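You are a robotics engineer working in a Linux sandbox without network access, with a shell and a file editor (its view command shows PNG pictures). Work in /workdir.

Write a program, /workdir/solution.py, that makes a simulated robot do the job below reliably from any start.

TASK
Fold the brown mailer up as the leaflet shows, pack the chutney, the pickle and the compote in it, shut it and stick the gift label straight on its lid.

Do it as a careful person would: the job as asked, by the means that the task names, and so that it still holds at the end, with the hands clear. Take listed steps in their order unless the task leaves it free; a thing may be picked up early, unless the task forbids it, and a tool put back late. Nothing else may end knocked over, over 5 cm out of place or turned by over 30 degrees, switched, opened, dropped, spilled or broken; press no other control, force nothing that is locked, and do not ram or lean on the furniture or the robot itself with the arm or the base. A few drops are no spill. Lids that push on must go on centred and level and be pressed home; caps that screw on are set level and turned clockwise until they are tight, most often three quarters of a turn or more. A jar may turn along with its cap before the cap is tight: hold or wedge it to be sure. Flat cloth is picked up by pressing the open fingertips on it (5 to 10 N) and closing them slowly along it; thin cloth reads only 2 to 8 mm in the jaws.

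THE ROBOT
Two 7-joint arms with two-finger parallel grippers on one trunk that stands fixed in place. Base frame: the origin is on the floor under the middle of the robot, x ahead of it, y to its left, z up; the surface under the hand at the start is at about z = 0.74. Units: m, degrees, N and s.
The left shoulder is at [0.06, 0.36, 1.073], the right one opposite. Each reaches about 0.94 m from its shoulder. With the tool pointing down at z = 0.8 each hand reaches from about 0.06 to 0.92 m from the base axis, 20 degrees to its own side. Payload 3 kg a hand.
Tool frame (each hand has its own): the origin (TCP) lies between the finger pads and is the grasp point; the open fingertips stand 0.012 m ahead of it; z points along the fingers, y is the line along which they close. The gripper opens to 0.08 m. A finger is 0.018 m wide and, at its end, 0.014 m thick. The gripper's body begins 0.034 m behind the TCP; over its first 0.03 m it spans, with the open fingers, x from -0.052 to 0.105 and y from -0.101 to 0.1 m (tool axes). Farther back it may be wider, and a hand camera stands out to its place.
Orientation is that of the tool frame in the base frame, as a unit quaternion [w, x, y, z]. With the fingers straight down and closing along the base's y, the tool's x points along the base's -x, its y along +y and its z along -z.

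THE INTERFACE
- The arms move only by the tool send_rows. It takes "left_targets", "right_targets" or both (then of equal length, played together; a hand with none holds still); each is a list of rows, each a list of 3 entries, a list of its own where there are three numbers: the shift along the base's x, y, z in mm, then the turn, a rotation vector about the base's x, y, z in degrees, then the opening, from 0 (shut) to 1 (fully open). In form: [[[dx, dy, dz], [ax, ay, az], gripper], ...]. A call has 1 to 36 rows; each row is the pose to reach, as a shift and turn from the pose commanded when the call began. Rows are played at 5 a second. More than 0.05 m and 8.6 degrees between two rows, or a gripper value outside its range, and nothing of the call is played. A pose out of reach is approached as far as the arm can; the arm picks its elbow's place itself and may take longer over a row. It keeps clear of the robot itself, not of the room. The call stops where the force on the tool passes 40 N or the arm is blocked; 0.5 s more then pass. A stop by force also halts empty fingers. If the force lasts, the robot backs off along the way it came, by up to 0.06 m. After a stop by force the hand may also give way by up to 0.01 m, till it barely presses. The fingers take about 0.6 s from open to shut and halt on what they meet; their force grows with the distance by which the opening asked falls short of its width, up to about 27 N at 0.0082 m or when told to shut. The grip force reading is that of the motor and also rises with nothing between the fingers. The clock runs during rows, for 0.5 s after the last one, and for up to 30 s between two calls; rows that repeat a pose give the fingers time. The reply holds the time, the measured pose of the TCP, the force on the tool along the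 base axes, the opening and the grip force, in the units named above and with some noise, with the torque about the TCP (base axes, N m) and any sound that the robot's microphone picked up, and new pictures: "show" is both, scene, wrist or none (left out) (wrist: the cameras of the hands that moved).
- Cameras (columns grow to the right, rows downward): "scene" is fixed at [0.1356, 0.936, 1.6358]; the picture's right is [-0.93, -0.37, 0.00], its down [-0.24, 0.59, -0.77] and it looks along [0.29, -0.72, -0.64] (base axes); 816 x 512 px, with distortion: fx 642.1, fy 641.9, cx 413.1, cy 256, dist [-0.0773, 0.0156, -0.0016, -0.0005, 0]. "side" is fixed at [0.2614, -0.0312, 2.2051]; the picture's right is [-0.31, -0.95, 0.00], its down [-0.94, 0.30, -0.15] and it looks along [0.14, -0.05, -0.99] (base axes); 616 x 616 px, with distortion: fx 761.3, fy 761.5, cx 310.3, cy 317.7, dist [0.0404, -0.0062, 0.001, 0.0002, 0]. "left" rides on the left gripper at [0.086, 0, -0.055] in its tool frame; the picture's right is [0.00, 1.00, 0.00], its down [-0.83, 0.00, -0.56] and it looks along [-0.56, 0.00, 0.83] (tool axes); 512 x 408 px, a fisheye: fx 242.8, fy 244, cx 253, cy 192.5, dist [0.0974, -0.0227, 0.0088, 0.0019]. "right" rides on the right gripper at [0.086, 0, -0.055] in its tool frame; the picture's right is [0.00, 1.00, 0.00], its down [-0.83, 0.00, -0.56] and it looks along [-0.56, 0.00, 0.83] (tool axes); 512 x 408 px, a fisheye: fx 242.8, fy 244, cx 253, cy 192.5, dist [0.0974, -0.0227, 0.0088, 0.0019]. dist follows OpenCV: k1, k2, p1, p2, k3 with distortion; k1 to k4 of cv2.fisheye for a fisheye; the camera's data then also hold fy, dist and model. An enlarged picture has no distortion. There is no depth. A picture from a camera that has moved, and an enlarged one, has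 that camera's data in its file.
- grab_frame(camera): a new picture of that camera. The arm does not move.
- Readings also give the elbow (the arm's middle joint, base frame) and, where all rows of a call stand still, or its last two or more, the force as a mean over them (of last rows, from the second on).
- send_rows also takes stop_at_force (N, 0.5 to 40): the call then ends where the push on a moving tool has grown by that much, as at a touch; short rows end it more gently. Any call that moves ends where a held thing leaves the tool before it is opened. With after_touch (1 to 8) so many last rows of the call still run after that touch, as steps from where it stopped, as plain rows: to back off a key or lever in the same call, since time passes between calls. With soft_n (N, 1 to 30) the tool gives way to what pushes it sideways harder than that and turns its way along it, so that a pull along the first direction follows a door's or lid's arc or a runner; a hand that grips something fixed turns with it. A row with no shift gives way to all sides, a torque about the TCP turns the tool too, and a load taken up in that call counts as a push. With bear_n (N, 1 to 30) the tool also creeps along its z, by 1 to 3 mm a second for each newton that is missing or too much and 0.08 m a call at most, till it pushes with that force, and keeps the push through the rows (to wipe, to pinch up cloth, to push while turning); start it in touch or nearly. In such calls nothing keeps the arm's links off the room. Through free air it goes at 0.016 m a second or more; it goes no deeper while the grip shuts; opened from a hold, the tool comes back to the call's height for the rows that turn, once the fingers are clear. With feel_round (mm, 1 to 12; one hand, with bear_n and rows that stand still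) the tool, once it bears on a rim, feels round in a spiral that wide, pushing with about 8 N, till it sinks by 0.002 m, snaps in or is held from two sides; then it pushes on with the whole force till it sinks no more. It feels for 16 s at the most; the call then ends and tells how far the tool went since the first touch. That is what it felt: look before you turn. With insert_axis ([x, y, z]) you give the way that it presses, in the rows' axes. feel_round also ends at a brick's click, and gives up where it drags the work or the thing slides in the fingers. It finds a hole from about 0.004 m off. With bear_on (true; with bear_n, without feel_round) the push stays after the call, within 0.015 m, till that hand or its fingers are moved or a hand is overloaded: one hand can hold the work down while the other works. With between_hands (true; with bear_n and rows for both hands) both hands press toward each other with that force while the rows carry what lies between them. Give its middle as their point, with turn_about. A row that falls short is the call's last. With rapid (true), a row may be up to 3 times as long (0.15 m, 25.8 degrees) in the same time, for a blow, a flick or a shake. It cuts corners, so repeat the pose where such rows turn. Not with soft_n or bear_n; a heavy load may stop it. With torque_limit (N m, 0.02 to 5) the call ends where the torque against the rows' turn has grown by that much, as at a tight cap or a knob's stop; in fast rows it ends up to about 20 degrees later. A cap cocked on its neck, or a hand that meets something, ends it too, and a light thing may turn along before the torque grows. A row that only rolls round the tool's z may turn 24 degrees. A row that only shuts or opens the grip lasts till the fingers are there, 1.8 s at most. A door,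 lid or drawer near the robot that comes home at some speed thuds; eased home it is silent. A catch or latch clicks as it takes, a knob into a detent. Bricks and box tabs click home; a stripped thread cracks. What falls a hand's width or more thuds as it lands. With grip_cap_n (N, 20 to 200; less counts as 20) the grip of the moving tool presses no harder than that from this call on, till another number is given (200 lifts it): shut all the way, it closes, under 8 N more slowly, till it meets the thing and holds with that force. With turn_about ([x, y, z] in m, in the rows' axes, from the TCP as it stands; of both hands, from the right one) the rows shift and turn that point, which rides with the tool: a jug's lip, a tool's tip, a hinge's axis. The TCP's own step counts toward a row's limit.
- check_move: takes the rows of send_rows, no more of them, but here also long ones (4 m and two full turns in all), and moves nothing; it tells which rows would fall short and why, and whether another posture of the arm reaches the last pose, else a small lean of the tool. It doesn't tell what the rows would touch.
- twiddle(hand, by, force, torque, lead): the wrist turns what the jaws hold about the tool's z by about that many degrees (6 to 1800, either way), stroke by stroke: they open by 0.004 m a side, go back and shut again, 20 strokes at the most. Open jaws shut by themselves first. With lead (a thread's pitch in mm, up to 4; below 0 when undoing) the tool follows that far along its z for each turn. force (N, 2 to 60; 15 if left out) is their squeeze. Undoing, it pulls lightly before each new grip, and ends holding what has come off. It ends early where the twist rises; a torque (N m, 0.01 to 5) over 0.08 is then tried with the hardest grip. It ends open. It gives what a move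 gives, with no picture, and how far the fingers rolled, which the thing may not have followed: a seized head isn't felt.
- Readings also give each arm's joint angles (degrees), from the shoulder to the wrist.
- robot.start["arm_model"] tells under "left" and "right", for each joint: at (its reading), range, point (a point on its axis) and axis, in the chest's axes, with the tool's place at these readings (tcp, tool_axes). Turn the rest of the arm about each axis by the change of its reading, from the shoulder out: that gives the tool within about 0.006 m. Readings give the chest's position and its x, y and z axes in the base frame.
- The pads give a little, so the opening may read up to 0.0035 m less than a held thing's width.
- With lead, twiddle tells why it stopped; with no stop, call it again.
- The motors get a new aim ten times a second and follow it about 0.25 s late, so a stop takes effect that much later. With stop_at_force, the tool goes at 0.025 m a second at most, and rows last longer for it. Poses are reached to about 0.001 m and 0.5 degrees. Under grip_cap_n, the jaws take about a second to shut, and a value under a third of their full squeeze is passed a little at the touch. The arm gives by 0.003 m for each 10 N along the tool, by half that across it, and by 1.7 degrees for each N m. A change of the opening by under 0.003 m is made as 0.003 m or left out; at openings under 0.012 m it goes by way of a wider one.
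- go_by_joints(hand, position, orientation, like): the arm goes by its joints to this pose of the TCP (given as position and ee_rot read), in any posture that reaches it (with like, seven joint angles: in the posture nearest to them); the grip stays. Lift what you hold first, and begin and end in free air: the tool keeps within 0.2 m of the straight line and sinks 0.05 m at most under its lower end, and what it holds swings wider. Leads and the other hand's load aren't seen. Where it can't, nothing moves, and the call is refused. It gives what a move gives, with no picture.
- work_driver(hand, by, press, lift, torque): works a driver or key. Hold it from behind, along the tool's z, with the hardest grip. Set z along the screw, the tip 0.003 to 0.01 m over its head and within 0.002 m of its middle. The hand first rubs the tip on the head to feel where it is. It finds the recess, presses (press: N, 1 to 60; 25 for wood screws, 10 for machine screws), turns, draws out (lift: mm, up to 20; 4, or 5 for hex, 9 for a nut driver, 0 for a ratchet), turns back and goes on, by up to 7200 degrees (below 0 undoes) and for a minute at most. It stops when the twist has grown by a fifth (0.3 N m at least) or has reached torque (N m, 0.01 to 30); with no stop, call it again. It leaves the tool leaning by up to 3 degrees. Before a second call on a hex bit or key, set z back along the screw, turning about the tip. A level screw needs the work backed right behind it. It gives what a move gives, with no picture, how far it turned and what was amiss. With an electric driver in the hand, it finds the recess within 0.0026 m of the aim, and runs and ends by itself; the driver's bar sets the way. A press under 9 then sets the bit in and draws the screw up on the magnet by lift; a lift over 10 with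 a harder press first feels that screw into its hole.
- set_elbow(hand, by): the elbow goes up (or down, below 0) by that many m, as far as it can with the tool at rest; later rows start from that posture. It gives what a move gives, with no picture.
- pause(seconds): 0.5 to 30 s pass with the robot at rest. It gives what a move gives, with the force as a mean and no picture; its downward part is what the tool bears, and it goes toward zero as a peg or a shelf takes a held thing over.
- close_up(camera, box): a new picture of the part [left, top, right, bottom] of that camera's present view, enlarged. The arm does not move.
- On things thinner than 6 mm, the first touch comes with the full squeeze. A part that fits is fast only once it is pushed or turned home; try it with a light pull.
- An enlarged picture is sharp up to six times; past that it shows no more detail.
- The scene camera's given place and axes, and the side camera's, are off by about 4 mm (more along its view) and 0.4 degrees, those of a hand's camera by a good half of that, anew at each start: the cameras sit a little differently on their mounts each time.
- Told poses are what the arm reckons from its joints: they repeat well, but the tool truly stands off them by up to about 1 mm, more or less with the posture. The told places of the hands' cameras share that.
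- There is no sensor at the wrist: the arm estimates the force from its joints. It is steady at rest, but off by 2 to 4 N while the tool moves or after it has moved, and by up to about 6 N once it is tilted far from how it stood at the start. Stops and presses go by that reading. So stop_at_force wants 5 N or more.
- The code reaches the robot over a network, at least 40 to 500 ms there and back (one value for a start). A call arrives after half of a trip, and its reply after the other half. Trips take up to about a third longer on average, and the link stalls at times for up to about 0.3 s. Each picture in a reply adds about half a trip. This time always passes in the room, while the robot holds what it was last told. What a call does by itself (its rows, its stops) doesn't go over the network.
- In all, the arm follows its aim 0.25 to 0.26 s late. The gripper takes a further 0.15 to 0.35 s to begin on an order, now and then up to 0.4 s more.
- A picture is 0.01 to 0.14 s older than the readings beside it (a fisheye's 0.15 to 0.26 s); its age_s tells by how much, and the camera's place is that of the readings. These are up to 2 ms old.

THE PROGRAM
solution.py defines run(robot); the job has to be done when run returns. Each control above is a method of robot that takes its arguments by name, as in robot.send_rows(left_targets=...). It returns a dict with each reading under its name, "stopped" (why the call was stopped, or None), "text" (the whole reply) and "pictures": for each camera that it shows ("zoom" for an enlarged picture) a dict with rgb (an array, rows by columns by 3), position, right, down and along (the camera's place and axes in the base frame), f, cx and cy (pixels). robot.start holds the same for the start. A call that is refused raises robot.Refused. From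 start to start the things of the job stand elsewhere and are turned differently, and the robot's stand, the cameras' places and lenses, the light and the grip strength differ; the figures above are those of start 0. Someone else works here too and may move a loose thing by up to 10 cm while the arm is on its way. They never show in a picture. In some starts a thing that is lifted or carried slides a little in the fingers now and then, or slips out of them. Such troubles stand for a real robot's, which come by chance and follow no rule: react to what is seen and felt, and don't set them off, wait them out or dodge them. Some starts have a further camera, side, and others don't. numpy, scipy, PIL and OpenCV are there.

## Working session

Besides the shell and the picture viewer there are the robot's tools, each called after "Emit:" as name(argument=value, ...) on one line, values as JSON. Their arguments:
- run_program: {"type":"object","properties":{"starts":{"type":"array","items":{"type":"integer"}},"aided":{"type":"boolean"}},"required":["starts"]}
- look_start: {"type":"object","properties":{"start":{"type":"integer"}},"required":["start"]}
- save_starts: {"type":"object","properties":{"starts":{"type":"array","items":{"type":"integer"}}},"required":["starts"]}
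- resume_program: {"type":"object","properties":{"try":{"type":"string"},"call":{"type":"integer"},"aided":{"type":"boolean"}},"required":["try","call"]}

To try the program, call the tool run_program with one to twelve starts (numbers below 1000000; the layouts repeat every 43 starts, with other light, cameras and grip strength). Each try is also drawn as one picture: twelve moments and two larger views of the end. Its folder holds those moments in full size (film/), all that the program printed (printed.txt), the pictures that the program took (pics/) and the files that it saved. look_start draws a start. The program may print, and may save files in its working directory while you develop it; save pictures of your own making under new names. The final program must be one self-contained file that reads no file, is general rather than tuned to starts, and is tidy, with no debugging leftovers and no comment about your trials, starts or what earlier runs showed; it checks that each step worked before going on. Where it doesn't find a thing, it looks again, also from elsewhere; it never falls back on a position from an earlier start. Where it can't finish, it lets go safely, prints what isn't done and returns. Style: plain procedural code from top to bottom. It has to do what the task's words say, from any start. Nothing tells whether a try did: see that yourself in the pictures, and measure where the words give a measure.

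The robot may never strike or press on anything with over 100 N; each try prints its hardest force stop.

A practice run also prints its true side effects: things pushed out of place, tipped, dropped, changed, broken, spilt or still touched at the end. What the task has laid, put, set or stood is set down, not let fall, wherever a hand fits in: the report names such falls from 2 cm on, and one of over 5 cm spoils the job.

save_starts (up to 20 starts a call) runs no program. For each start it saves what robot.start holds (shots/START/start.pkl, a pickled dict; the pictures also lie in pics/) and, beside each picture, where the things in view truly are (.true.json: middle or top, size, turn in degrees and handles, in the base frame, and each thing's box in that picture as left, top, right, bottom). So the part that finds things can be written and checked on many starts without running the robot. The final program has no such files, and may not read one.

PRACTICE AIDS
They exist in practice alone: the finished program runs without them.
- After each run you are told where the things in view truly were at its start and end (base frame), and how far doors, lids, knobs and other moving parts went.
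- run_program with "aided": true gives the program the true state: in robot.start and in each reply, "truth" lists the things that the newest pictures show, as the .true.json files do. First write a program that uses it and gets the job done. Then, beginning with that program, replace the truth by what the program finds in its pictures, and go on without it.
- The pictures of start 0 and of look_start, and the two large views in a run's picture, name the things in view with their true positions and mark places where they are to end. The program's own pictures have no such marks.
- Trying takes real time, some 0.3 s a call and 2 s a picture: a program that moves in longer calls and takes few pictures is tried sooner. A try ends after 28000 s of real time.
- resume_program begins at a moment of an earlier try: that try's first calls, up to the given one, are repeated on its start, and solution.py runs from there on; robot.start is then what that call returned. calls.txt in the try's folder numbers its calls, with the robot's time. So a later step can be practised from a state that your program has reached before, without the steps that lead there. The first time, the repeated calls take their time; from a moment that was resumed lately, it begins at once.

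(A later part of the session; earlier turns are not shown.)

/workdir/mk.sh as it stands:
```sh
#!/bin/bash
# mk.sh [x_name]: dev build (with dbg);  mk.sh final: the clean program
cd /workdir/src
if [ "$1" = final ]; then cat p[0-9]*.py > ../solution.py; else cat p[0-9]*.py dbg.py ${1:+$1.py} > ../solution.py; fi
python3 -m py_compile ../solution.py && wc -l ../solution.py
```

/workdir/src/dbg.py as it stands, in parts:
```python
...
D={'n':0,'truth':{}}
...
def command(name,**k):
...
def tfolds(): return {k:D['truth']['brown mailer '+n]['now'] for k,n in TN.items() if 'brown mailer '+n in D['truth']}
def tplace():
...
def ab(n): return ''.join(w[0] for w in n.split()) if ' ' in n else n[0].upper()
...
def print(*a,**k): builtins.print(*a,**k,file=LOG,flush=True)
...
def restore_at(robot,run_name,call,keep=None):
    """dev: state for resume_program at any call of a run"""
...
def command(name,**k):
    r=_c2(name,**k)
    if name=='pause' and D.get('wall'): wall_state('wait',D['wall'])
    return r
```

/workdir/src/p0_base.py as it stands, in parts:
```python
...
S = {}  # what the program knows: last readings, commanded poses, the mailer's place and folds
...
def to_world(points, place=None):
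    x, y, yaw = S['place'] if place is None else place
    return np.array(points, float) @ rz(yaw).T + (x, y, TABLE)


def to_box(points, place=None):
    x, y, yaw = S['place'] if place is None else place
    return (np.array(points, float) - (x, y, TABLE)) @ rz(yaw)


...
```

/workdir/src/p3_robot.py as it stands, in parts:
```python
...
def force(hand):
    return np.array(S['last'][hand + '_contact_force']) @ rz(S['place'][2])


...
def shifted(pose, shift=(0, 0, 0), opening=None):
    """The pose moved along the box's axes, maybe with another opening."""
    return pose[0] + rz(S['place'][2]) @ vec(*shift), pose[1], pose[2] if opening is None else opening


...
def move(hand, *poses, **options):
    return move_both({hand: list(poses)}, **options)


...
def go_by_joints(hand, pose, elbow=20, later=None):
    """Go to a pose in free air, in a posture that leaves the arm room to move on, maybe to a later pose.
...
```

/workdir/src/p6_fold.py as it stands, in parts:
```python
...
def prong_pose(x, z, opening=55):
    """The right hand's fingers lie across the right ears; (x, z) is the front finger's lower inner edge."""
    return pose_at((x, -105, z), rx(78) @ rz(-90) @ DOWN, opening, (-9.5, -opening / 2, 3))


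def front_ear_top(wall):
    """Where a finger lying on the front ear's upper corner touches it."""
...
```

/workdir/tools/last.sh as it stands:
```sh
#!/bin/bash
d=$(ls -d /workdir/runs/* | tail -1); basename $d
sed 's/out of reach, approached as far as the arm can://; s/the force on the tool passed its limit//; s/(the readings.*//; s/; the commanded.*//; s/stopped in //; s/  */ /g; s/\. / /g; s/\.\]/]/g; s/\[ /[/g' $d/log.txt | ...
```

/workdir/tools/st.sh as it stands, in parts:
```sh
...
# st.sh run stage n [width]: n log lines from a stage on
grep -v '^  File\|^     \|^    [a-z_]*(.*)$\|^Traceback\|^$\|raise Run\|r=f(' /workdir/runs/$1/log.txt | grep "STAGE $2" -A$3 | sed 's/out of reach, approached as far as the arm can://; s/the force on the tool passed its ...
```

View /workdir/view/a.png

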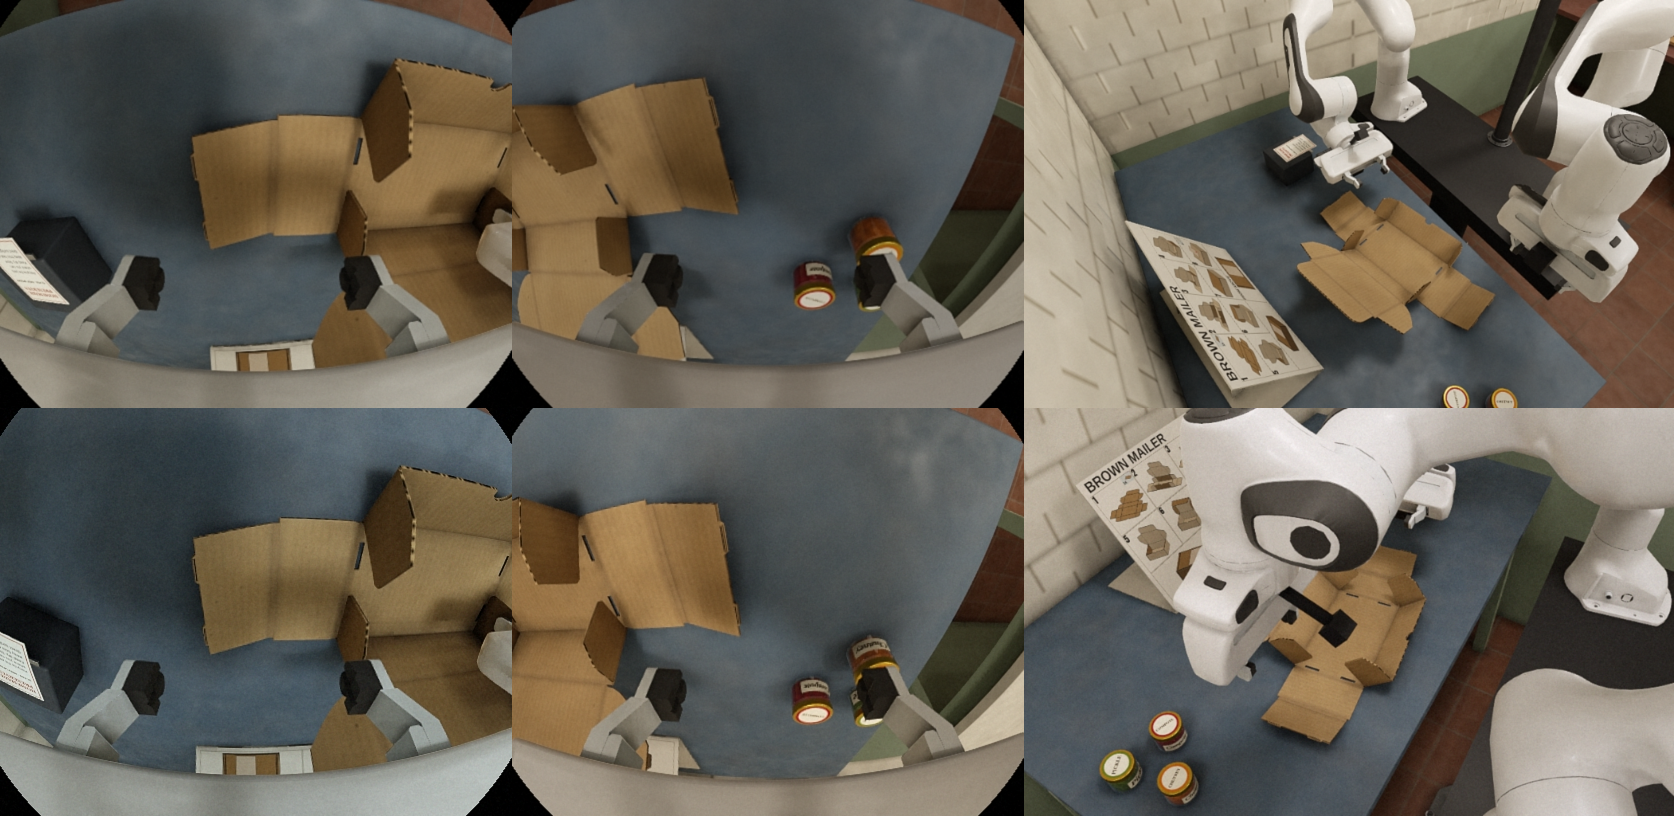

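```bash
cd /workdir
cat > src/x_prong.py <<'EOF'
def walls():
    t=D['truth']; tp=tplace()
    print('  ',tp,*[f"{ab(n)}{to_box(np.array(t['brown mailer '+n]['centre'])*1000,tp).round()}{t['brown mailer '+n]['now']}" for n in ('right front ear','right back ear','left front ear','left back ear') if 'brown mailer '+n in t],tfolds().get('front'),force('left').round(),force('right').round())
def shot(name):
    for c in ('scene','side'):
        try: p=command('grab_frame',camera=c)['pictures'][c]
        except Exception: continue
        q=to_world((-20,60,60))/1000-np.array(p['position']); u=np.array([q@p['right'],q@p['down']])/(q@p['along'])*p['f']+(p['cx'],p['cy'])
        r=command('close_up',camera=c,box=[int(u[0]-90),int(u[1]-70),int(u[0]+90),int(u[1]+70)])
        cv2.imwrite(f'{name}_{c}.png',r['pictures']['zoom']['rgb'][:,:,::-1])
def run(robot):
    restore_at(robot,'098_start20',226); S['left']=(*S['left'][:2],0); S['folds'].update(front=39,back=91)
    shot('a'); walls()
    start = S['folds']['front']
    above = prong_pose(*front_ear_top(start) + (0, 25))
    go_by_joints('right', shifted(above, (0, -70, 110)), 10)
    move('right', shifted(above, (0, 0, 30)), above); shot('b'); walls()
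    move('right', prong_pose(*front_ear_top(start) - (0, 5.5)), speed=30); walls()
    for k,wall in enumerate(np.linspace(start, 90, 9)[1:]):
        move('right', prong_pose(*front_ear_top(wall) - (0, 5.5)), speed=60); print(round(wall)); walls()
        if k==4: shot('c')
EOF
./mk.sh x_prong; grep -h "raise_wall left back True" runs/09[058]_*/log.txt | sed 's/.*| F/F/' | tr '\n' ';'; grep -h "raise_wall left back True" runs/09[058]_*/log.txt | grep -o " B=[0-9/]*" | tr '\n' ' '
```

```text
1701 ../solution.py
F [2. 0. 6.] [-0.  1. 25.] sw [-6, 21];F [5. 4. 7.] [-3. -1. 25.] sw [-10, 20];F [ 5. -1.  6.] [-2.  2. 25.] sw [-7, 20];F [-1. -6.  5.] [ 1.  0. 21.] sw [-23, 23];F [6. 2. 9.] [-2.  1. 27.] sw [3, 28];F [ 3. -1.  7.] [-0.  2. 26.] sw [-8, 39];F [ 7. -4.  8.] [-2.  1. 30.] sw [11, 45];F [ 7. -2. 15.] [ 1.  4. 28.] sw [-8, 16];F [ 4. -1.  5.] [-3.  1. 24.] sw [11, 18];F [ 8. -4. 14.] [-2. -2. 25.] sw [0, 17];F [ 5. -5.  5.] [-2.  2. 22.] sw [-3, 28];F [ 4. -5.  6.] [-3.  2. 26.] sw [-7, 24];F [6. 1. 4.] [-3.  0. 24.] sw [-1, 20];F [ 8. -1. 12.] [-2.  0. 26.] sw [2, 19];F [-0. -3.  2.] [-2. -0. 25.] sw [5, 23];F [ 4. -5.  7.] [-1.  1. 26.] sw [-27, 28];F [ 5. -1. 10.] [-1.  1. 27.] sw [-8, 37];F [ 7. -1. 11.] [-2.  1. 26.] sw [8, 18];F [ 5. -5. 10.] [-4.  3. 26.] sw [7, 20];F [6. 3. 8.] [-4. -2. 24.] sw [7, 14];F [1. 2. 3.] [-5. -0. 23.] sw [10, 18];F [10. -6. 14.] [-1. -1. 26.] sw [4, 17];F [ 2. -2. 10.] [-3.  2. 22.] sw [-4, 19];F [ 4. -3.  7.] [-2.  3. 25.] sw [-7, -22];F [7. 1. 8.] [-4.  1. 26.] sw [-2, 20];F [ 3. -0.  5.] [-2. -1. 25.] sw [-30, 20];F [ 2. -3.  5.] [ 1.  2. 26.] sw [0, 24];F [ 4. -1.  3.] [-2. -2. 24.] sw [9, 35];F [ 6.  2. 11.] [ 1.  3. 26.] sw [-7, 39];F [ 5. -1. 10.] [ 0.  0. 28.] sw [10, 30]; B=25  B=25  B=25  B=25  B=25  B=24  B=25  B=24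  B=25  B=24  B=25  B=25  B=25  B=24  B=26  B=25  B=24  B=24  B=25  B=25  B=26  B=24  B=25  B=25  B=24  B=26  B=26  B=25  B=24  B=24 
```

Emit:
resume_program(try="098_start20", call=226, aided=true)

```text
start 20: the program ran to its end; ended at 362 s after 26 calls; force stops 0; side effects: jam box right front ear is still touched; jam box left back ear is still touched; jam box right dust is still touched; picture: runs/107_start20/film.png
truly, at the start (base frame, m): brown mailer middle [0.396, 0.033, 0.741], turned -91.0 degrees; chutney middle [0.334, 0.341, 0.762], turned 143.0 degrees; brown mailer inside top [0.4, 0.033, 0.743], turned -91.0 degrees; pickle middle [0.546, 0.314, 0.762], turned -163.0 degrees; compote middle [0.637, 0.379, 0.762], turned -118.0 degrees; gift label middle [0.5, -0.28, 0.815], turned -82.0 degrees; brown mailer tuck flap middle [0.692, 0.03, 0.741], turned to -0.0 degrees (shut 90.0, open 0.0); brown mailer right lid wing middle [0.596, -0.092, 0.741], turned to 0.0 degrees (shut 90.0, open 0.0); brown mailer lid middle [0.596, 0.031, 0.741], turned to 0.0 degrees (shut 90.0, open 0.0); brown mailer back wall middle [0.497, 0.032, 0.741], turned to -0.0 degrees (shut 90.0, open 0.0); brown mailer right back ear middle [0.494, -0.103, 0.741], turned to 0.0 degrees (shut 90.0, open 0.0); leaflet middle [0.883, 0.132, 0.873], turned -81.0 degrees; brown mailer left inner wall middle [0.398, 0.251, 0.741], turned to 0.0 degrees (shut 90.0, open 0.0); brown mailer left lid wing middle [0.599, 0.154, 0.741], turned to 0.0 degrees (shut 90.0, open 0.0); brown mailer left wall top middle [0.398, 0.214, 0.741], turned to 0.0 degrees (shut 90.0, open 0.0); label feeder middle [0.526, -0.276, 0.777], turned -82.0 degrees
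truly, at the end (base frame, m): brown mailer middle [0.431, 0.189, 0.742], turned -82.0 degrees; chutney middle [0.494, 0.591, 0.762], turned 143.0 degrees; brown mailer inside top [0.435, 0.19, 0.743], turned -82.0 degrees; pickle middle [0.584, 0.621, 0.762], turned -148.0 degrees; compote middle [0.57, 0.531, 0.762], turned -118.0 degrees; gift label middle [0.5, -0.28, 0.815], turned -82.0 degrees; brown mailer left back ear middle [0.45, 0.302, 0.774], turned to 83.0 degrees (shut 90.0, open 0.0); brown mailer right front ear middle [0.394, 0.086, 0.783], turned to 106.6 degrees (shut 90.0, open 0.0); brown mailer left outer wall middle [0.41, 0.331, 0.742], turned to 0.0 degrees (shut 90.0, open 0.0); brown mailer right back ear middle [0.481, 0.091, 0.774], turned to 90.8 degrees (shut 90.0, open 0.0); brown mailer left front ear middle [0.363, 0.295, 0.783], turned to 71.2 degrees (shut 90.0, open 0.0); brown mailer left wall top middle [0.404, 0.368, 0.742], turned to 0.4 degrees (shut 90.0, open 0.0); brown mailer right outer wall middle [0.452, 0.048, 0.742], turned to 0.0 degrees (shut 90.0, open 0.0); brown mailer left lid wing middle [0.475, 0.32, 0.876], turned to -1.5 degrees (shut 90.0, open 0.0); brown mailer right lid wing middle [0.512, 0.077, 0.877], turned to -3.6 degrees (shut 90.0, open 0.0); brown mailer left inner wall middle [0.399, 0.402, 0.755], turned to 22.5 degrees (shut 90.0, open 0.0)
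truly, parts that move: brown mailer tuck flap turns from 90 (shut) to 0 (open) degrees: -0 at the start, -0 to -0 on the way, -0 at the end; brown mailer right lid wing turns from 90 (shut) to 0 (open) degrees: 0 at the start, -3.8 to 0.4 on the way, -3.6 at the end; brown mailer lid turns from 90 (shut) to 0 (open) degrees: 0 at the start, -0.1 to 0 on the way, -0.1 at the end; brown mailer back wall turns from 90 (shut) to 0 (open) degrees: -0 at the start, -0 to 92 on the way, 92 at the end; brown mailer right back ear turns from 90 (shut) to 0 (open) degrees: 0 at the start, 0 to 172 on the way, 90.8 at the end; brown mailer left inner wall turns from 90 (shut) to 0 (open) degrees: 0 at the start, 0 to 22.6 on the way, 22.5 at the end; brown mailer left lid wing turns from 90 (shut) to 0 (open) degrees: 0 at the start, -1.6 to 0.8 on the way, -1.5 at the end; brown mailer left wall top turns from 90 (shut) to 0 (open) degrees: 0 at the start, -0.3 to 0.5 on the way, 0.4 at the end
```

```bash
cd /workdir; tools/last.sh 230 | head -60; d=$(ls -d runs/* | tail -1); python3 - <<EOF
import cv2,glob,numpy as np
ims=[[cv2.resize(cv2.imread(f),(540,420)) for f in sorted(glob.glob('$d/[abc]_'+c+'.png'))] for c in ('scene','side')]
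cv2.imwrite('view/a.png',np.vstack([np.hstack(r) for r in ims if r]))
EOF
```

```text
107_start20
 [416.5 195 1.8] rfe[-75 -105 46]89.5 lfe[-74 106 46]87.8 lbe[36 106 34]89.4 None [4 -3 14] [0 0 2]
 [416.7 195.2 1.8] rfe[-75 -105 46]89.5 rbe[35 -104 34]90.8 lfe[-75 106 45]87.5 lbe[36 106 34]89.3 None [1 -2 15] [0 0 2]
 [416.6 195.2 1.8] rfe[-75 -104 45]91.7 rbe[35 -104 34]90.8 lfe[-75 106 45]87.5 lbe[36 106 34]89.3 None [1 -1 14] [-0 -0 14]
45
 [418.2 196.3 2.7] rfe[-74 -104 46]91.5 rbe[36 -104 34]90.8 lfe[-74 107 46]85.7 lbe[36 105 34]88.9 None [1 3 15] [-6 -1 14]
52
 [422.2 195.2 4.7] rfe[-74 -101 46]96.1 rbe[35 -104 34]90.8 lfe[-74 110 45]80.5 lbe[36 106 34]87.3 None [1 5 13] [-6 -0 12]
58
 [425.4 193.7 6.2] rfe[-73 -99 46]100.3 rbe[35 -105 34]90.8 lfe[-73 112 45]75.5 lbe[35 107 34]85.7 None [2 5 10] [-6 -1 13]
64
 [428.8 191 7.7] rfe[-72 -97 45]105.4 rbe[35 -105 34]90.8 lfe[-72 116 45]69.6 lbe[35 108 34]84.0 None [2 4 10] [-5 1 14]
71
 [430.5 189.4 8.6] rfe[-68 -95 45]108.7 rbe[35 -105 34]90.8 lfe[-69 118 44]63.0 lbe[35 109 34]82.8 48.0 [-1 2 8] [-4 2 17]
77
 [431 189.1 8.4] rfe[-62 -95 45]109.0 rbe[35 -104 34]90.8 lfe[-62 115 45]70.3 lbe[35 109 34]82.9 None [-1 1 4] [1 2 25]
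84
 [431 189.1 8.4] rfe[-57 -96 44]107.9 rbe[35 -104 34]90.8 lfe[-57 115 44]71.1 lbe[35 109 34]83.0 None [-0 1 4] [3 5 28]
90
 [431 189.1 8.4] rfe[-52 -97 43]106.6 rbe[35 -104 34]90.8 lfe[-52 115 43]71.2 lbe[35 109 34]83.0 None [-0 1 4] [5 5 33]
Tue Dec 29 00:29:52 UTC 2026
```

View /workdir/view/a.png

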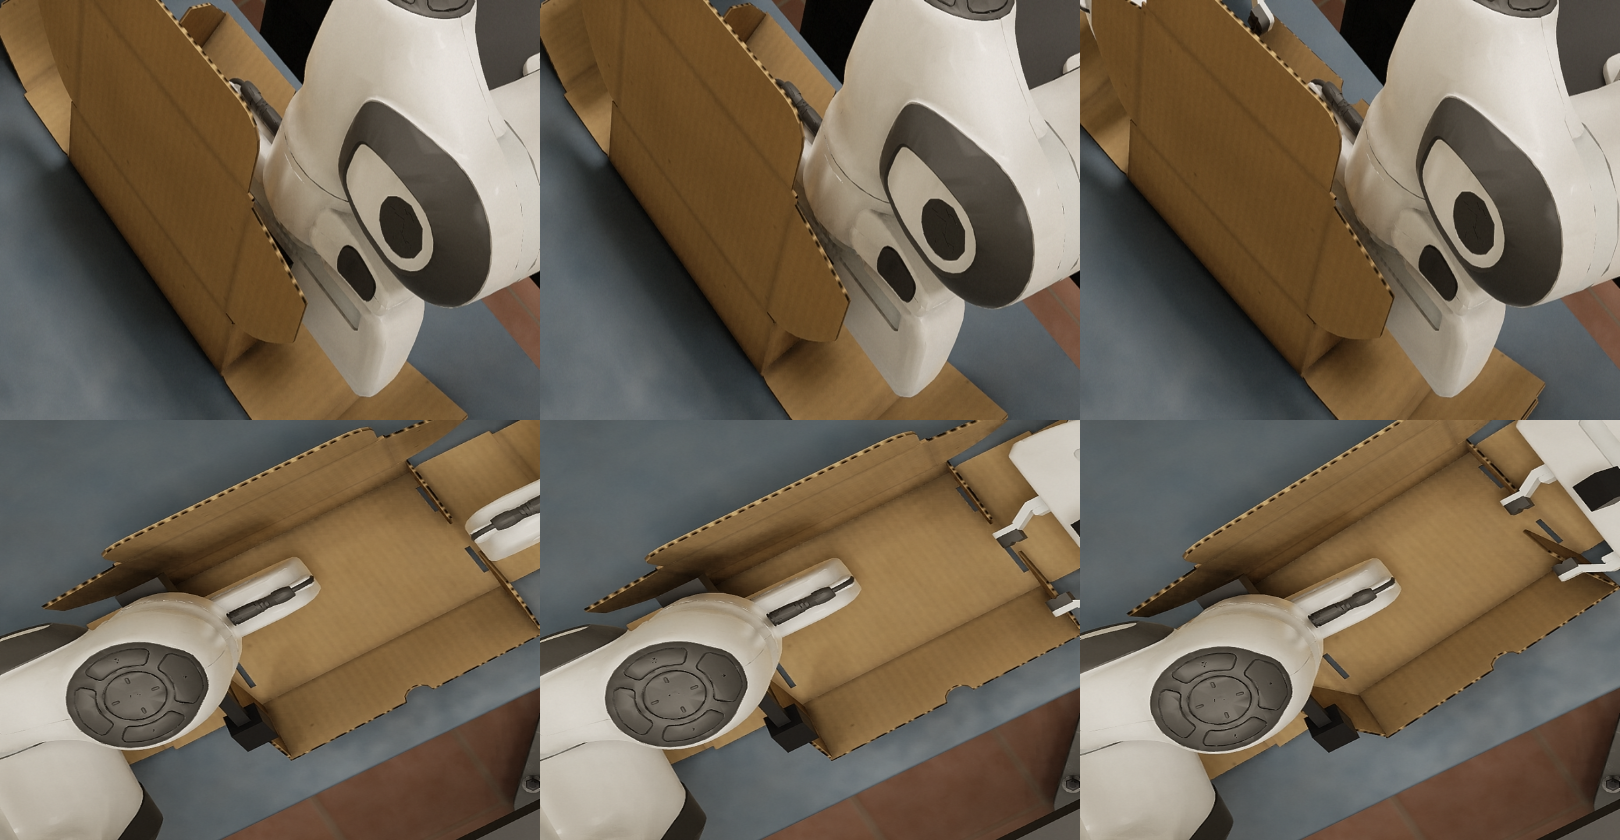

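```bash
cd /workdir; for s in 28 9 39 14; do echo "== $s"; grep -v '^  File\|^     \|^Traceback\|^$' runs/098_start$s/log.txt | awk '/latch left/{p=1} /STAGE 6/{p=0} p' | sed 's/out of reach, approached as far as the arm can://; s/the force on the tool passed its limit//; s/(the readings.*//; s/; the commanded.*//; s/stopped in //; s/  */ /g; s/\. / /g; s/\.\]/]/g; s/\[ /[/g; s/ [lr]w=[-0-9/]*//g' | cut -c1-175; done
```

```text
== 28
[332 601s] latch left | [-1.4 0.1 -0.1] lo=36/90 lr=0/88 li=55/92 rfe=92/87 ri=23 | F [1 -0 1] [-1 2 20] sw [-4, -32]
[335 604s] observe ['left'] 152 0.95 | [-0.3 -0.4 -0.3] rfe=92/87 ri=23 | F [0 0 1] [-1 1 20] sw [6, -32]
[341 614s] observe ['right'] 250 0.95 | [0.1 -1.2 -0.1] rfe=92/84 ri=22 | F [1 -0 1] [-1 2 0] sw [6, -2]
== STAGE 5 fold_right after call 341
 STOP 345 row 8 (left hand): at 42 N 
 mv 345 l[1.1 122.9 60.2] g79.8 F[0 1 5] lr=88 ri=22
 STOP 346 row 5 (left hand): at 48 N 
 mv 346 l[0.8 121.3 58.6] g79.8 F[1 2 6] lr=88 ri=22
 STOP 347 row 7 (left hand): at 42 N 
 mv 347 l[1.8 122.8 56.6] g79.8 F[2 0 4] lr=88 ri=22
[349 632s] hold_left_ridge | [-14.9 32.7 7.5] ri=22 | F [-0 3 17] [-0 -1 1] sw [64, -2]
 fit 71 0.28 [479.7 21.8 -3.8]
[353 635s] observe ['right'] 256 0.95 | [0.6 -1.6 -0.4] ri=23 | F [-0 2 17] [-0 -1 1] sw [64, -2]
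[357 644s] bend_flap right | [0.6 -1.7 -0.5] rbe=91/84 rfe=92/84 ri=23/71 | F [-1 3 18] [1 1 1] sw [64, 2]
[360 648s] observe ['right'] right inner 210 0.94 | [1.1 -0.8 -0.5] ri=74/71 | F [-1 2 17] [-1 2 0] sw [64, -1]
[365 659s] raise_side_wall right | [1.1 -0.5 -0.6] ro=0/37 ri=74/55 | F [0 2 16] [1 2 -1] sw [64, 0]
 fit 120 0.79 [479.6 -9.7 -5.3]
[368 661s] observe ['right'] right outer 119 0.80 | [0.6 0.1 -0.4] ro=37 ri=55 | F [0 2 17] [-1 1 0] sw [64, 1]
[372 670s] roll_in right True | [0.6 -0.5 -0.4] lr=90/88 ro=37/90 rr=0/10 ri=55/141 | F [1 2 17] [1 -0 4] sw [64, -12]
 SOUND 380 heard: click, click
[385 714s] latch right | [1 2.4 -0.2] lr=90/88 ro=37/90 rr=0/88 ri=55/91 | F [2 2 16] [-1 -0 -0] sw [63, -8]
[388 718s] observe ['right'] 144 0.95 | [1.1 0.4 -0.3] | F [1 1 16] [0 1 0] sw [63, 8]
[392 721s] observe ['left'] 144 0.95 | [-0.2 0.1 -0.4] lr=90/87 | F [-1 1 0] [-0 1 -2] sw [57, 8]
== 9
[322 593s] latch left | [-2.9 0.3 -0.3] lo=37/90 lr=0/88 li=55/91 rfe=92/89 ri=25 | F [-1 0 2] [1 3 22] sw [-2, -31]
[325 596s] observe ['left'] 153 0.97 | [-0.4 -0.3 -0.4] rfe=92/89 ri=25 | F [-1 -1 2] [1 3 22] sw [4, -31]
[331 606s] observe ['right'] 256 0.96 | [0 -0.8 -0.1] rfe=92/85 ri=24 | F [-2 1 2] [4 2 1] sw [4, -3]
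== STAGE 5 fold_right after call 331
[337 619s] hold_left_ridge | [-23.6 -11.5 12.3] ri=24 | F [-4 2 18] [0 0 0] sw [58, -3]
 fit 68 0.26 [448.7 6.4 3.5]
[341 622s] observe ['right'] 240 0.89 | [-0.5 -1.2 0.1] ri=24 | F [-4 1 18] [0 0 0] sw [58, -3]
[345 632s] bend_flap right | [-1.3 -1.5 -0.2] rbe=91/86 rfe=92/85 ri=24/71 | F [-4 2 16] [1 1 0] sw [58, 2]
[348 635s] observe ['right'] right inner 234 0.90 | [0.3 -0.3 -0.3] ri=74/71 | F [-4 -0 17] [-0 2 -1] sw [57, -2]
[353 646s] raise_side_wall right | [0.5 -0.3 -0.2] ro=0/37 ri=74/55 | F [-1 -0 18] [-1 0 -1] sw [57, 1]
 fit 143 0.77 [471.7 19.4 -7.9]
 fit 142 0.76 [471.7 19.5 -7.8]
 fit 141 0.75 [471.7 19.4 -7.9]
 fit 143 0.75 [471.6 19.5 -7.8]
[361 653s] observe ['right'] right outer 219 0.88 | [-0.1 -0.3 -0.4] ro=37 ri=57/55 | F [-1 0 17] [2 0 -1] sw [57, 0]
[365 663s] roll_in right True | [-0.5 -1.6 -0.3] ro=37/90 rr=0/12 ri=57/140 | F [-2 2 18] [1 3 4] sw [57, -14]
 SOUND 371 heard: click, click
[376 698s] latch right | [0.8 0.5 0.1] ro=37/90 rr=0/88 ri=57/92 | F [-1 -0 17] [1 1 -0] sw [57, -9]
[379 702s] observe ['right'] 153 0.86 | [0.6 -0.3 -0.3] | F [-0 1 18] [-1 0 1] sw [57, 12]
[383 706s] observe ['left'] 151 0.97 | [0.5 -0.4 -0.2] | F [-2 0 3] [-0 1 0] sw [56, 12]
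== 39
[276 499s] latch left | [-0.8 0 0 ] lo=37/90 lr=0/88 li=55/92 ri=25 | F [1 -1 -2] [-3 -2 20] sw [3, -20]
[279 502s] observe ['left'] 155 1.00 | [0.5 -0.5 -0.1] ri=25 | F [-1 -2 -1] [-2 -1 20] sw [25, -20]
[285 511s] observe ['right'] 252 0.98 | [-0.6 0 0.3] ri=24 | F [1 -1 -0] [-1 -0 0] sw [25, -2]
== STAGE 5 fold_right after call 285
[290 520s] hold_left_ridge | [-0.9 0 0.4] ri=24 | F [-3 -1 11] [-1 0 0] sw [10, -2]
[292 521s] observe ['right'] 248 0.97 | [-0.8 0.1 0.4] ri=23 | F [-3 -0 10] [-1 0 0] sw [11, -2]
[296 531s] bend_flap right | [-0.6 -0 0.3] rbe=92/88 ri=23/72 | F [-3 1 10] [1 1 -3] sw [11, 1]
[299 534s] observe ['right'] right inner 221 0.98 | [0.2 0.3 -0 ] ri=75/72 | F [-3 -0 9] [-2 -1 -1] sw [11, 0]
[304 545s] raise_side_wall right | [0.1 0.3 0.2] ro=0/37 ri=75/56 | F [-2 0 10] [-2 -1 1] sw [11, -1]
[307 549s] observe ['right'] right outer 135 0.92 | [-0.3 -0.3 0.1] ro=37 ri=55 | F [-1 -0 9] [-1 1 1] sw [11, 2]
 STOP 311 row 3 (left hand): at 40 N 
[313 561s] roll_in right True | [0 -4.4 0.3] lr=90/87 ro=37/90 rr=0/15 ri=55/139 | F [-3 -0 15] [0 3 5] sw [10, -15]
 STOP 314 row 3 (left hand): at 40 N 
 STOP 315 row 2 (right hand): the held thing left the tool
 STOP 319 row 6 (left hand): at 40 N 
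 SOUND 328 heard: click, click
[333 620s] latch right | [0 3.1 -0.2] lr=90/87 li=90/93 ro=37/90 rr=0/88 ri=55/91 | F [-1 -3 11] [-1 -1 -1] sw [11, -9]
[336 623s] observe ['right'] 156 1.00 | [-0.3 -0 0.1] lr=90/87 li=90/94 | F [-1 -3 9] [0 0 -0] sw [11, 10]
[340 627s] observe ['left'] 152 0.99 | [0.6 -0.4 0.1] lr=90/86 li=90/94 | F [-0 -2 -0] [-1 -1 0] sw [-5, 10]
== 14
[300 517s] latch left | [-0.3 0.6 -0.7] lo=37/90 lr=0/88 li=55/92 ri=25 | F [-2 -1 -1] [-2 2 19] sw [1, 23]
[303 520s] observe ['left'] 154 1.00 | [-0.1 0.1 -0.1] F=90/85 ri=25 | F [-2 -1 0] [-2 1 20] sw [1, 23]
[307 526s] observe ['right'] 240 0.92 | [-0.1 -0.9 -0.1] rfe=92/88 ri=25 | F [-2 -1 0] [-1 0 1] sw [1, -3]
== STAGE 5 fold_right after call 307
[314 539s] hold_left_ridge | [-1.8 0.1 0.6] F=90/86 ri=25 | F [-6 -0 12] [-1 0 1] sw [40, -3]
[316 540s] observe ['right'] 244 0.93 | [-0.6 -1.1 0 ] F=90/86 ri=25 | F [-6 -0 12] [-1 0 2] sw [40, -3]
[320 549s] bend_flap right | [-0.7 -1.7 0 ] rbe=92/88 rfe=92/88 ri=25/71 | F [-4 -1 12] [-1 2 2] sw [40, 1]
[323 552s] observe ['right'] right inner 224 0.95 | [-0.1 -0.1 -0.3] F=90/86 ri=74/71 | F [-3 -1 12] [-1 1 1] sw [40, -4]
[328 562s] raise_side_wall right | [-0.1 -0.2 -0.1] rfe=92/89 ro=0/37 ri=74/55 | F [-3 -0 12] [-1 -1 0] sw [40, -11]
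[331 565s] observe ['right'] right outer 140 0.86 | [-1 0.9 0.5] F=90/86 ro=36 ri=55 | F [-3 0 12] [-1 1 0] sw [40, -5]
[335 574s] roll_in right True | [-1.4 -1.9 0.3] ro=36/90 rr=0/13 ri=55/140 | F [-2 0 13] [-1 2 6] sw [40, -17]
 SOUND 347 heard: click, click
[352 636s] latch right | [-1.7 5.3 0 ] ro=36/90 rr=0/81 ri=55/99 | F [-3 -1 10] [-0 1 1] sw [40, -15]
[355 638s] observe ['right'] 155 0.99 | [-0.2 0.8 -0.1] rr=90/81 | F [-2 -1 11] [-0 1 1] sw [40, -10]
[359 642s] observe ['left'] 155 0.99 | [-0.4 -0.9 0.1] rr=90/81 ri=90/99 | F [-0 -0 -1] [-1 1 1] sw [37, -10]
```

```bash
cd /workdir; cat src/p7_pack.py src/p4_place.py
```

```text
# ---------------------------------------------------------------- packing

PACKING = {'chutney': (4, 0), 'pickle': (-24, 30), 'compote': (-24, -33)}  # where the fingers fit beside each jar


def shift_tray():
    """Take the tray by its right wall and slide it to where the lid and the label are in easy reach."""
    places = np.array([(x, y, 0) for x in range(440, 541, 5) for y in np.arange(-200, 1, 10) + S['place'][1]])
    tray = np.array([to_world(rectangle(-67, 67, -110, 110), place) for place in places])
    goal = places[np.argmin(shortfall('inland', tray, 15) + shortfall('clearance', tray, 80)
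                            + np.linalg.norm(places[:, :2] - (465, 30), axis=1) / 10)]
    for _ in range(3):
        if (abs(S['place'] - goal) < (15, 30, 5)).all():
            return
        hover('right', finger_pose('right', -15, 105, 45, 45, finger=0))
        move('right', finger_pose('right', -15, 105, 45, 45, finger=0))
        set_jaws('right', 0)
        S['place'] = goal
        move('right', finger_pose('right', -15, 105, 45, 0, finger=0), speed=60)
        set_jaws('right', 45)
        inspect('right', -20, 270)


def round_the_wing(place):
    """Take the empty left hand to above a place, keeping clear of the lid's upright wing."""
    start, goal = to_box([S['left'][0], vec(*place[:2], TABLE)])[:, :2]
    corners = [(x, max(y, 290)) for x, y in (start, goal) if max(start[0], goal[0]) > 0]
    rise('left', max(TABLE + 140 - S['left'][0][2], 0))
    move('left', *(pose_at((*point, 140), DOWN, 80) for point in corners + [goal]), speed=220)
    raise_elbow('left')


def jars_in_box():
    """How many jars stand in the tray."""
    round_the_wing(to_world((-15, 0, 0)))
    seen = find_jars(look('left')[0], S['place'], 140, 1, JAR_HEIGHT + 3)
    return sum((abs(to_box((x, y, TABLE))[:2]) < (50, 85)).all() for x, y, _ in seen)


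def push_jar(start, end, opening):
    """Lower the fingertips into the tray at `start` and push on to `end`."""
    move('left', pose_at((*start, 62), DOWN, opening))
    move('left', pose_at((*start, 30), DOWN, opening), pose_at((*end, 30), DOWN, opening), speed=60)
    back = 0.75 * vec(*end) + 0.25 * vec(*start)
    move('left', pose_at((*back, 32), DOWN, opening), pose_at((*back, 90), DOWN, opening))


def pack_jar(name):
    """Fetch a jar, lift it over the left wall and stand it in the tray."""
    before, upright = jars_in_box(), (S['place'][2], 0)
    for _ in range(5):
        round_the_wing(S['jars'][name])
        lean = pick_jar(name)
        if lean:  # a leaning hand doesn't fit in the tray
            put_aside(name, lean, [S['place']])
        elif carry_jar(name, to_world((-30, 290, 0)), upright):
            observe(['right'])
            if holds_jar() and move('left', pose_at((-30, 170, GRIP_HEIGHT + 15)), pose_at((-30, 160, 120)),
                                    pose_at((*PACKING[name], 120)), speed=220):
                set_jar_down(to_world((*PACKING[name], 0)), 3, upright, 60)
            S['jars'][name][:2] = S['left'][0][:2]
            if jars_in_box() > before:
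                return
    raise RuntimeError(f'the {name} is not in the box')


def pack():
    go_by_joints('left', pose_at((-20, 300, 200), DOWN, 80), 0)
    shift_tray()
    hover('right', finger_pose('right', -20, 345, 170, 80, finger=0))
    pack_jar('chutney')
    push_jar((-42, 0), (0, 0), 24)
    pack_jar('pickle')
    push_jar((-24, -18), (-24, 15), 0)
    pack_jar('compote')


# ---------------------------------------------------------------- shutting the lid

LID_HINGE, LID_LENGTH = vec(66.5, 70.5), 130  # x and z of the hinge


def side_pose(hand, x, y, z, opening, thickness=0):
    """The hand lies level and comes from its own side; the front finger's tip is at this point."""
    side = SIDE[hand]
    return pose_at((x, side * y, z), rx(-side * 90) @ rz(90 * side) @ DOWN, opening,
                   (0, side * (opening / 2 + thickness), 12))


def top_pose(x, z, opening, lean=0, thickness=0, y=0, finger=1):
    """The left hand closes along the box's x; its front (1) or back (-1) finger's tip is at this point."""
    return pose_at((x, y, z), ry(lean) @ rz(-90) @ DOWN, opening, (0, -finger * (opening / 2 + thickness), 12))


def outer_face(angle, length):
    """A point on the outer face of a flap of the upright lid, which is bent toward the robot by `angle`."""
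    return length * along(angle + 90) + 1.5 * along(angle)


def clamp_wing(hand):
    """Sweep the wing round and squeeze it flat on the lid."""
    def behind(angle, length, opening, thickness=0):
        return side_pose(hand, *(vec(66.5, 97) + outer_face(angle, length)), 155, opening, thickness)

    go_by_joints(hand, side_pose(hand, 95, 280, 230, S[hand][2], 14), 10)
    move(hand, side_pose(hand, 95, 200, 155, 60, 14), side_pose(hand, 95, 142, 155, 60, 14))
    move(hand, *(behind(angle, 47, 60, 14) for angle in range(0, 91, 15)),
         *(behind(*step) for step in ((100, 35, 60), (115, 37, 55), (130, 38, 48), (145, 38, 38), (160, 38, 26),
                                      (170, 38, 14))), side_pose(hand, 66.5, 59, 155, 0), speed=80, dwell=3)
    return gap(hand) > 4.5


def release_wing(hand):
    move(hand, side_pose(hand, 51.5, 59, 155, 30), side_pose(hand, 36.5, 59, 155, 60), dwell=1)
    move(hand, side_pose(hand, 36.5, 200, 155, 60))


def straighten_wing():
    """The long squeeze leaves the right wing bent too far in; a finger round its edge draws it back."""
    def hook(x, y, yaw=37):
        return pose_at((x, -y, 150), rz(-yaw) @ rx(80) @ rz(-90) @ DOWN, 0, (0, 14, 12))

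    if move('right', hook(-25, 130, 10), hook(-25, 50), hook(21, 50)):
        move('right', hook(21, 79), speed=50, dwell=1)
        move('right', hook(0, 79))
    move('right', hook(-25, 79), hook(-25, 130, 10), side_pose('right', 36.5, 280, 230, 0))


def hold_tuck_flap():
    hover('left', top_pose(31.5, 305, 70, y=290))
    move('left', top_pose(31.5, 305, 70), top_pose(31.5, 235, 70), speed=200)
    move('left', top_pose(66.5, 235, 0), dwell=3)
    move('left', top_pose(66.5, 231, 0), speed=20)
    return gap('left') > 1.2


def tuck_claw(lid):
    """The front finger holds the tuck flap bent under, the back finger lies on the lid."""
    tip = outer_face(118, 38) + (0, LID_LENGTH)
    return top_pose(*(LID_HINGE + rz(lid)[:2, :2] @ tip), (1.5 - tip[0]) / cos(50), 50 - lid)


def bend_tuck_flap():
    def behind(angle, length, thickness=0):
        return top_pose(*(LID_HINGE + (0, LID_LENGTH) + outer_face(angle, length)), 70,
                        np.interp(angle, (30, 100), (25, 50)), thickness)

    go_by_joints('left', top_pose(100, 320, S['left'][2], 25, 14, 250), 30)
    return (move('left', top_pose(100, 320, 70, 25, 14), top_pose(88, 245, 70, 25, 14))
            and move('left', *(behind(angle, 45, 14) for angle in (0, 15, 30, 45)),
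                     *(behind(angle, 38) for angle in (55, 70, 85, 100, 118)), tuck_claw(0), speed=80, dwell=2))


def lower_lid():
    """Swing the lid down till the tuck flap is inside the front wall, then press it home."""
    move('left', *map(tuck_claw, np.linspace(0, 55, 8)))
    move('left', *map(tuck_claw, (60, 65, 70)), speed=60)
    reach = np.linalg.norm(tip_of('left', (0, S['left'][2] / 2, 12))[::2] - LID_HINGE)
    move('left', *(top_pose(*(LID_HINGE + outer_face(lid, reach + further)), opening, lean, finger=-1)
                   for lid, further, lean, opening in ((72, 3, -18, 70), (76, 8, -12, 80), (82, 12, -6, 80),
                                                       (87, 16, 0, 80), (90, 16, 0, 80), (94, 16, 0, 80))),
         speed=30, dwell=2)
    rise('left', 70)


def shut():
    hover('left', pose_at((-20, 290, 200), DOWN, 80))
    observe(HANDS)
    if not (hold_tuck_flap() and clamp_wing('right')):
        raise RuntimeError('the right wing could not be creased')
    move('right', side_pose('right', 66.5, 59, 151, 0), speed=20)
    move('left', top_pose(41.5, 235, 50), dwell=2)
    move('left', top_pose(41.5, 315, 50), top_pose(41.5, 315, 50, y=290), speed=200)
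    if not clamp_wing('left'):
        raise RuntimeError('the left wing could not be creased')
    release_wing('left')
    move('left', side_pose('left', 36.5, 280, 230, 60))
    if not bend_tuck_flap():
        raise RuntimeError('the tuck flap could not be bent')
    release_wing('right')
    straighten_wing()
    lower_lid()
    closing = ('lid', 'tuck', 'left wing', 'right wing')
    inspect('left', -20, 200, **dict.fromkeys(closing, 90))
    if min(S['folds'][name] for name in closing) < 78:
        raise RuntimeError('the lid is not shut')
    S['locked'] += closing
    S['folds'].update(dict.fromkeys(closing, 90))


# ---------------------------------------------------------------- surveying the table

MAP_CENTRE, MAP_HALF, MAP_CELL = (600, 0), 850, 5
SURVEY = ((430, 200, 15), (450, 350, 20), (570, 280, 0),  # x, y and tilt of the hands; the first three always
          (520, 170, 15), (500, 430, 15), (640, 380, 5), (640, 180, 10))


def agreed(sightings, count):
    """The `count` places that most sightings agree on, each seen at least twice."""
    places = []
    while sightings and len(places) < count:
        groups = [[other for other in sightings if np.linalg.norm(other[:2] - one[:2]) < 16] for one in sightings]
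        group = max(groups[::-1], key=len)
        if len(group) < 2:
            break
        places.append(np.median(group, 0))
        sightings = [one for one in sightings if np.linalg.norm(one[:2] - places[-1][:2]) > 40]
    return places


def view_from(x, y, tilt):
    move_both({hand: [(vec(x, side * y, TABLE + 340), ry(tilt) @ DOWN, 80)] for hand, side in SIDE.items()},
              speed=220)
    return look(*HANDS)


def calibrate_cameras():
    """Look at the flat blank with the hands turned two ways, which shows how their cameras sit."""
    for _ in range(3):
        x, y, _ = S['place']
        views = []
        for height, yaw in ((280, 0), (280, 90), (140, 90), (140, 0)):
            move_both({hand: [(vec(max(x, 430), y + side * 165, TABLE + height), rz(-side * yaw) @ DOWN, 80)]
                       for hand, side in SIDE.items()}, speed=220)
            views += look(*HANDS)
        S['place'] = search_mailer(views[-2:], 120, 45)
        S['place'], _, S['mount'], _, share = fit_mailer(views, {}, calibrate=True)
        if share > 0.85:
            return views
        S['mount'] = {hand: np.zeros(6) for hand in HANDS}
    raise RuntimeError('the mailer is not found')


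def survey():
    """Find the mailer, the jars and the label, and map the free part of the table."""
    views = [make_view(hand, S['last']['pictures'][hand]) for hand in HANDS]
    views += [view for spot in SURVEY[:3] for view in view_from(*spot)]
    S['place'] = search_mailer(views, 320, 90)
    close_views = calibrate_cameras()
    for further in SURVEY[3:] + (None,):
        jars = agreed([jar for view in views for jar in find_jars(view)], 3)
        label = agreed([label for label in map(find_label, views) if label is not None], 1)
        if len(jars) == 3 and label:
            break
        if further is None:
            raise RuntimeError('a jar or the label is not found')
        views += view_from(*further)
    S['jars'] = dict(zip(('compote', 'chutney', 'pickle'), sorted(jars, key=lambda jar: jar[2])))
    S['label'] = label[0]
    map_table(views + close_views)


def map_cells(points):
    """Column and row in the table's map."""
    return (points[..., 1::-1] - MAP_CENTRE[::-1] + MAP_HALF) / MAP_CELL


def map_table(views):
    """Maps of the distance to what stands fixed on the table, and of the distance from its edge."""
    grid = plan_grid(MAP_CENTRE, MAP_HALF, MAP_CELL)
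    bare = np.zeros(grid.shape[:2], np.uint8)
    for view in views:
        places = pixels(view, grid)
        lit = sample(view['rgb'], places)[..., 2] > 0.25 * view['white'][2]
        bare |= (sample(view['table'].astype(np.float32), places) > 0.5) & lit & (places[..., 1] < 245)  # clear of the fingers
    patches = cv2.findContours(cv2.morphologyEx(bare, cv2.MORPH_OPEN, disc(8)), cv2.RETR_EXTERNAL,
                               cv2.CHAIN_APPROX_SIMPLE)[0]
    corners = np.vstack([patch for patch in patches if cv2.contourArea(patch) * MAP_CELL ** 2 > 200 ** 2])
    top = cv2.fillPoly(bare * 0, [cv2.convexHull(corners)], 1)
    blank = map_cells(to_world(MARK_POINT))
    loose = cv2.dilate(fill_panels(bare.shape, [blank]), disc(1))
    for jar in S['jars'].values():
        cv2.circle(loose, map_cells(jar).round().astype(int), 9, 1, -1)
    fixed = cv2.morphologyEx(top & (1 - (bare | loose)), cv2.MORPH_OPEN, disc(4))
    feeder = to_world([(x, y, 0) for x, y in mirrored([(-57, 40), (-34, 60), (86, 60)])], S['label'])
    cv2.fillPoly(fixed, [map_cells(feeder).round().astype(np.int32)], 1)
    for name, region in (('clearance', 1 - fixed), ('inland', top)):
        S[name] = (cv2.distanceTransform(region, cv2.DIST_L2, 5)
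                   - cv2.distanceTransform(1 - region, cv2.DIST_L2, 5)) * MAP_CELL


def shortfall(name, points, wanted):
    """By how much each row of world points fails to keep the wanted distance in this map."""
    return np.maximum(wanted - sample(S[name], map_cells(points)), 0).max(-1)


def rectangle(x_low, x_high, y_low, y_high):
    return [(x, y, 0) for x in np.linspace(x_low, x_high, 12) for y in np.linspace(y_low, y_high, 12)]


def placing_trouble(places):
    """How far the flat blank at these places comes too near an obstacle or hangs over the table's edge."""
    return (shortfall('clearance', np.array([to_world(MARK_POINT[::3], place) for place in places]), 20)
            + shortfall('inland', np.array([to_world(rectangle(-67, 67, -177, 177), place) for place in places]), 5))


def wrist_reach(hand, x, y, places):
    """Level distance from the shoulder to a wrist at this point beside the mailer, for each of its places."""
    return from_shoulder(hand, [to_world((x, SIDE[hand] * y, 0), place) for place in places])


def choose_workplace():
    """A place square to the robot with room for both hands round the blank and for the jars on its left."""
    places = np.array([(x, y, 0) for x in range(380, 541, 5) for y in range(-100, 281, 10)], float)
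    hands = rectangle(-140, 110, -400, 345) + rectangle(-200, 145, -260, 260) + rectangle(145, 250, 0, 220)
    trouble = (placing_trouble(places) + shortfall('clearance', np.array([to_world(hands, p) for p in places]), 15)
               + shortfall('inland', np.array([to_world([(200, 320, 0)], place) for place in places]), 45))
    cramped = sum(np.maximum(350 - wrist_reach(hand, -92, y, places), 0) ** 2 for hand in HANDS for y in (110, 230))
    stretched = np.maximum(wrist_reach('left', 296, 105, places) - 725, 0) ** 2
    return places[np.argmin(4 * trouble + cramped / 500 + stretched / 200 + (places[:, 1] / 80) ** 2)]


def plan_slide(goal):
    """Places by which the blank slides to the goal without brushing anything."""
    def route(via):
        return np.vstack([np.linspace(S['place'], via, 7), np.linspace(via, goal, 7)[1:]])

    def cost(places):
        return placing_trouble(places).sum() + 0.1 * np.linalg.norm(np.diff(places, axis=0) * (1, 1, 3), axis=1).sum()

    return min((route((S['place'] + goal) / 2 + (x, y, (goal - S['place'])[2] * part))
                for x in (0, -30, 30, -60) for y in (0, -50, 50) for part in (0, -0.5, 0.5)), key=cost)


def strain(points):
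    """By how much the left wrist above these points is too near its shoulder or too far from it."""
    return np.maximum(abs(from_shoulder('left', points) - 535) - 220, 0)


def in_the_way(points, route):
    """Whether jars at these points would hinder the blank on its route or the left hand, or be hard to reach."""
    x, y, _ = to_box(points, route[-1]).T
    swept = np.vstack([to_world(MARK_POINT[::4], place) for place in route])
    near = np.array([np.linalg.norm(swept - point, axis=1).min() < 55 for point in points])
    return near | (y < 385) & (x < 145) | (y < 295) | (strain(points) > 0)


def parking_spot(name, route):
    spots = to_world([(x, y, 0) for x in range(-40, 400, 15) for y in range(300, 560, 15)], route[-1])
    others = np.array([jar[:2] for other, jar in S['jars'].items() if other != name])
    crowding = np.maximum(90 - np.linalg.norm(spots[:, None, :2] - others, axis=2).min(1), 0)
    trouble = (100 * in_the_way(spots, route) + crowding + shortfall('clearance', spots[:, None], 80)
               + shortfall('inland', spots[:, None], 55))
    return spots[np.argmin(10 * trouble + np.linalg.norm(spots - to_world((120, 330, 0), route[-1]), axis=1))]
```

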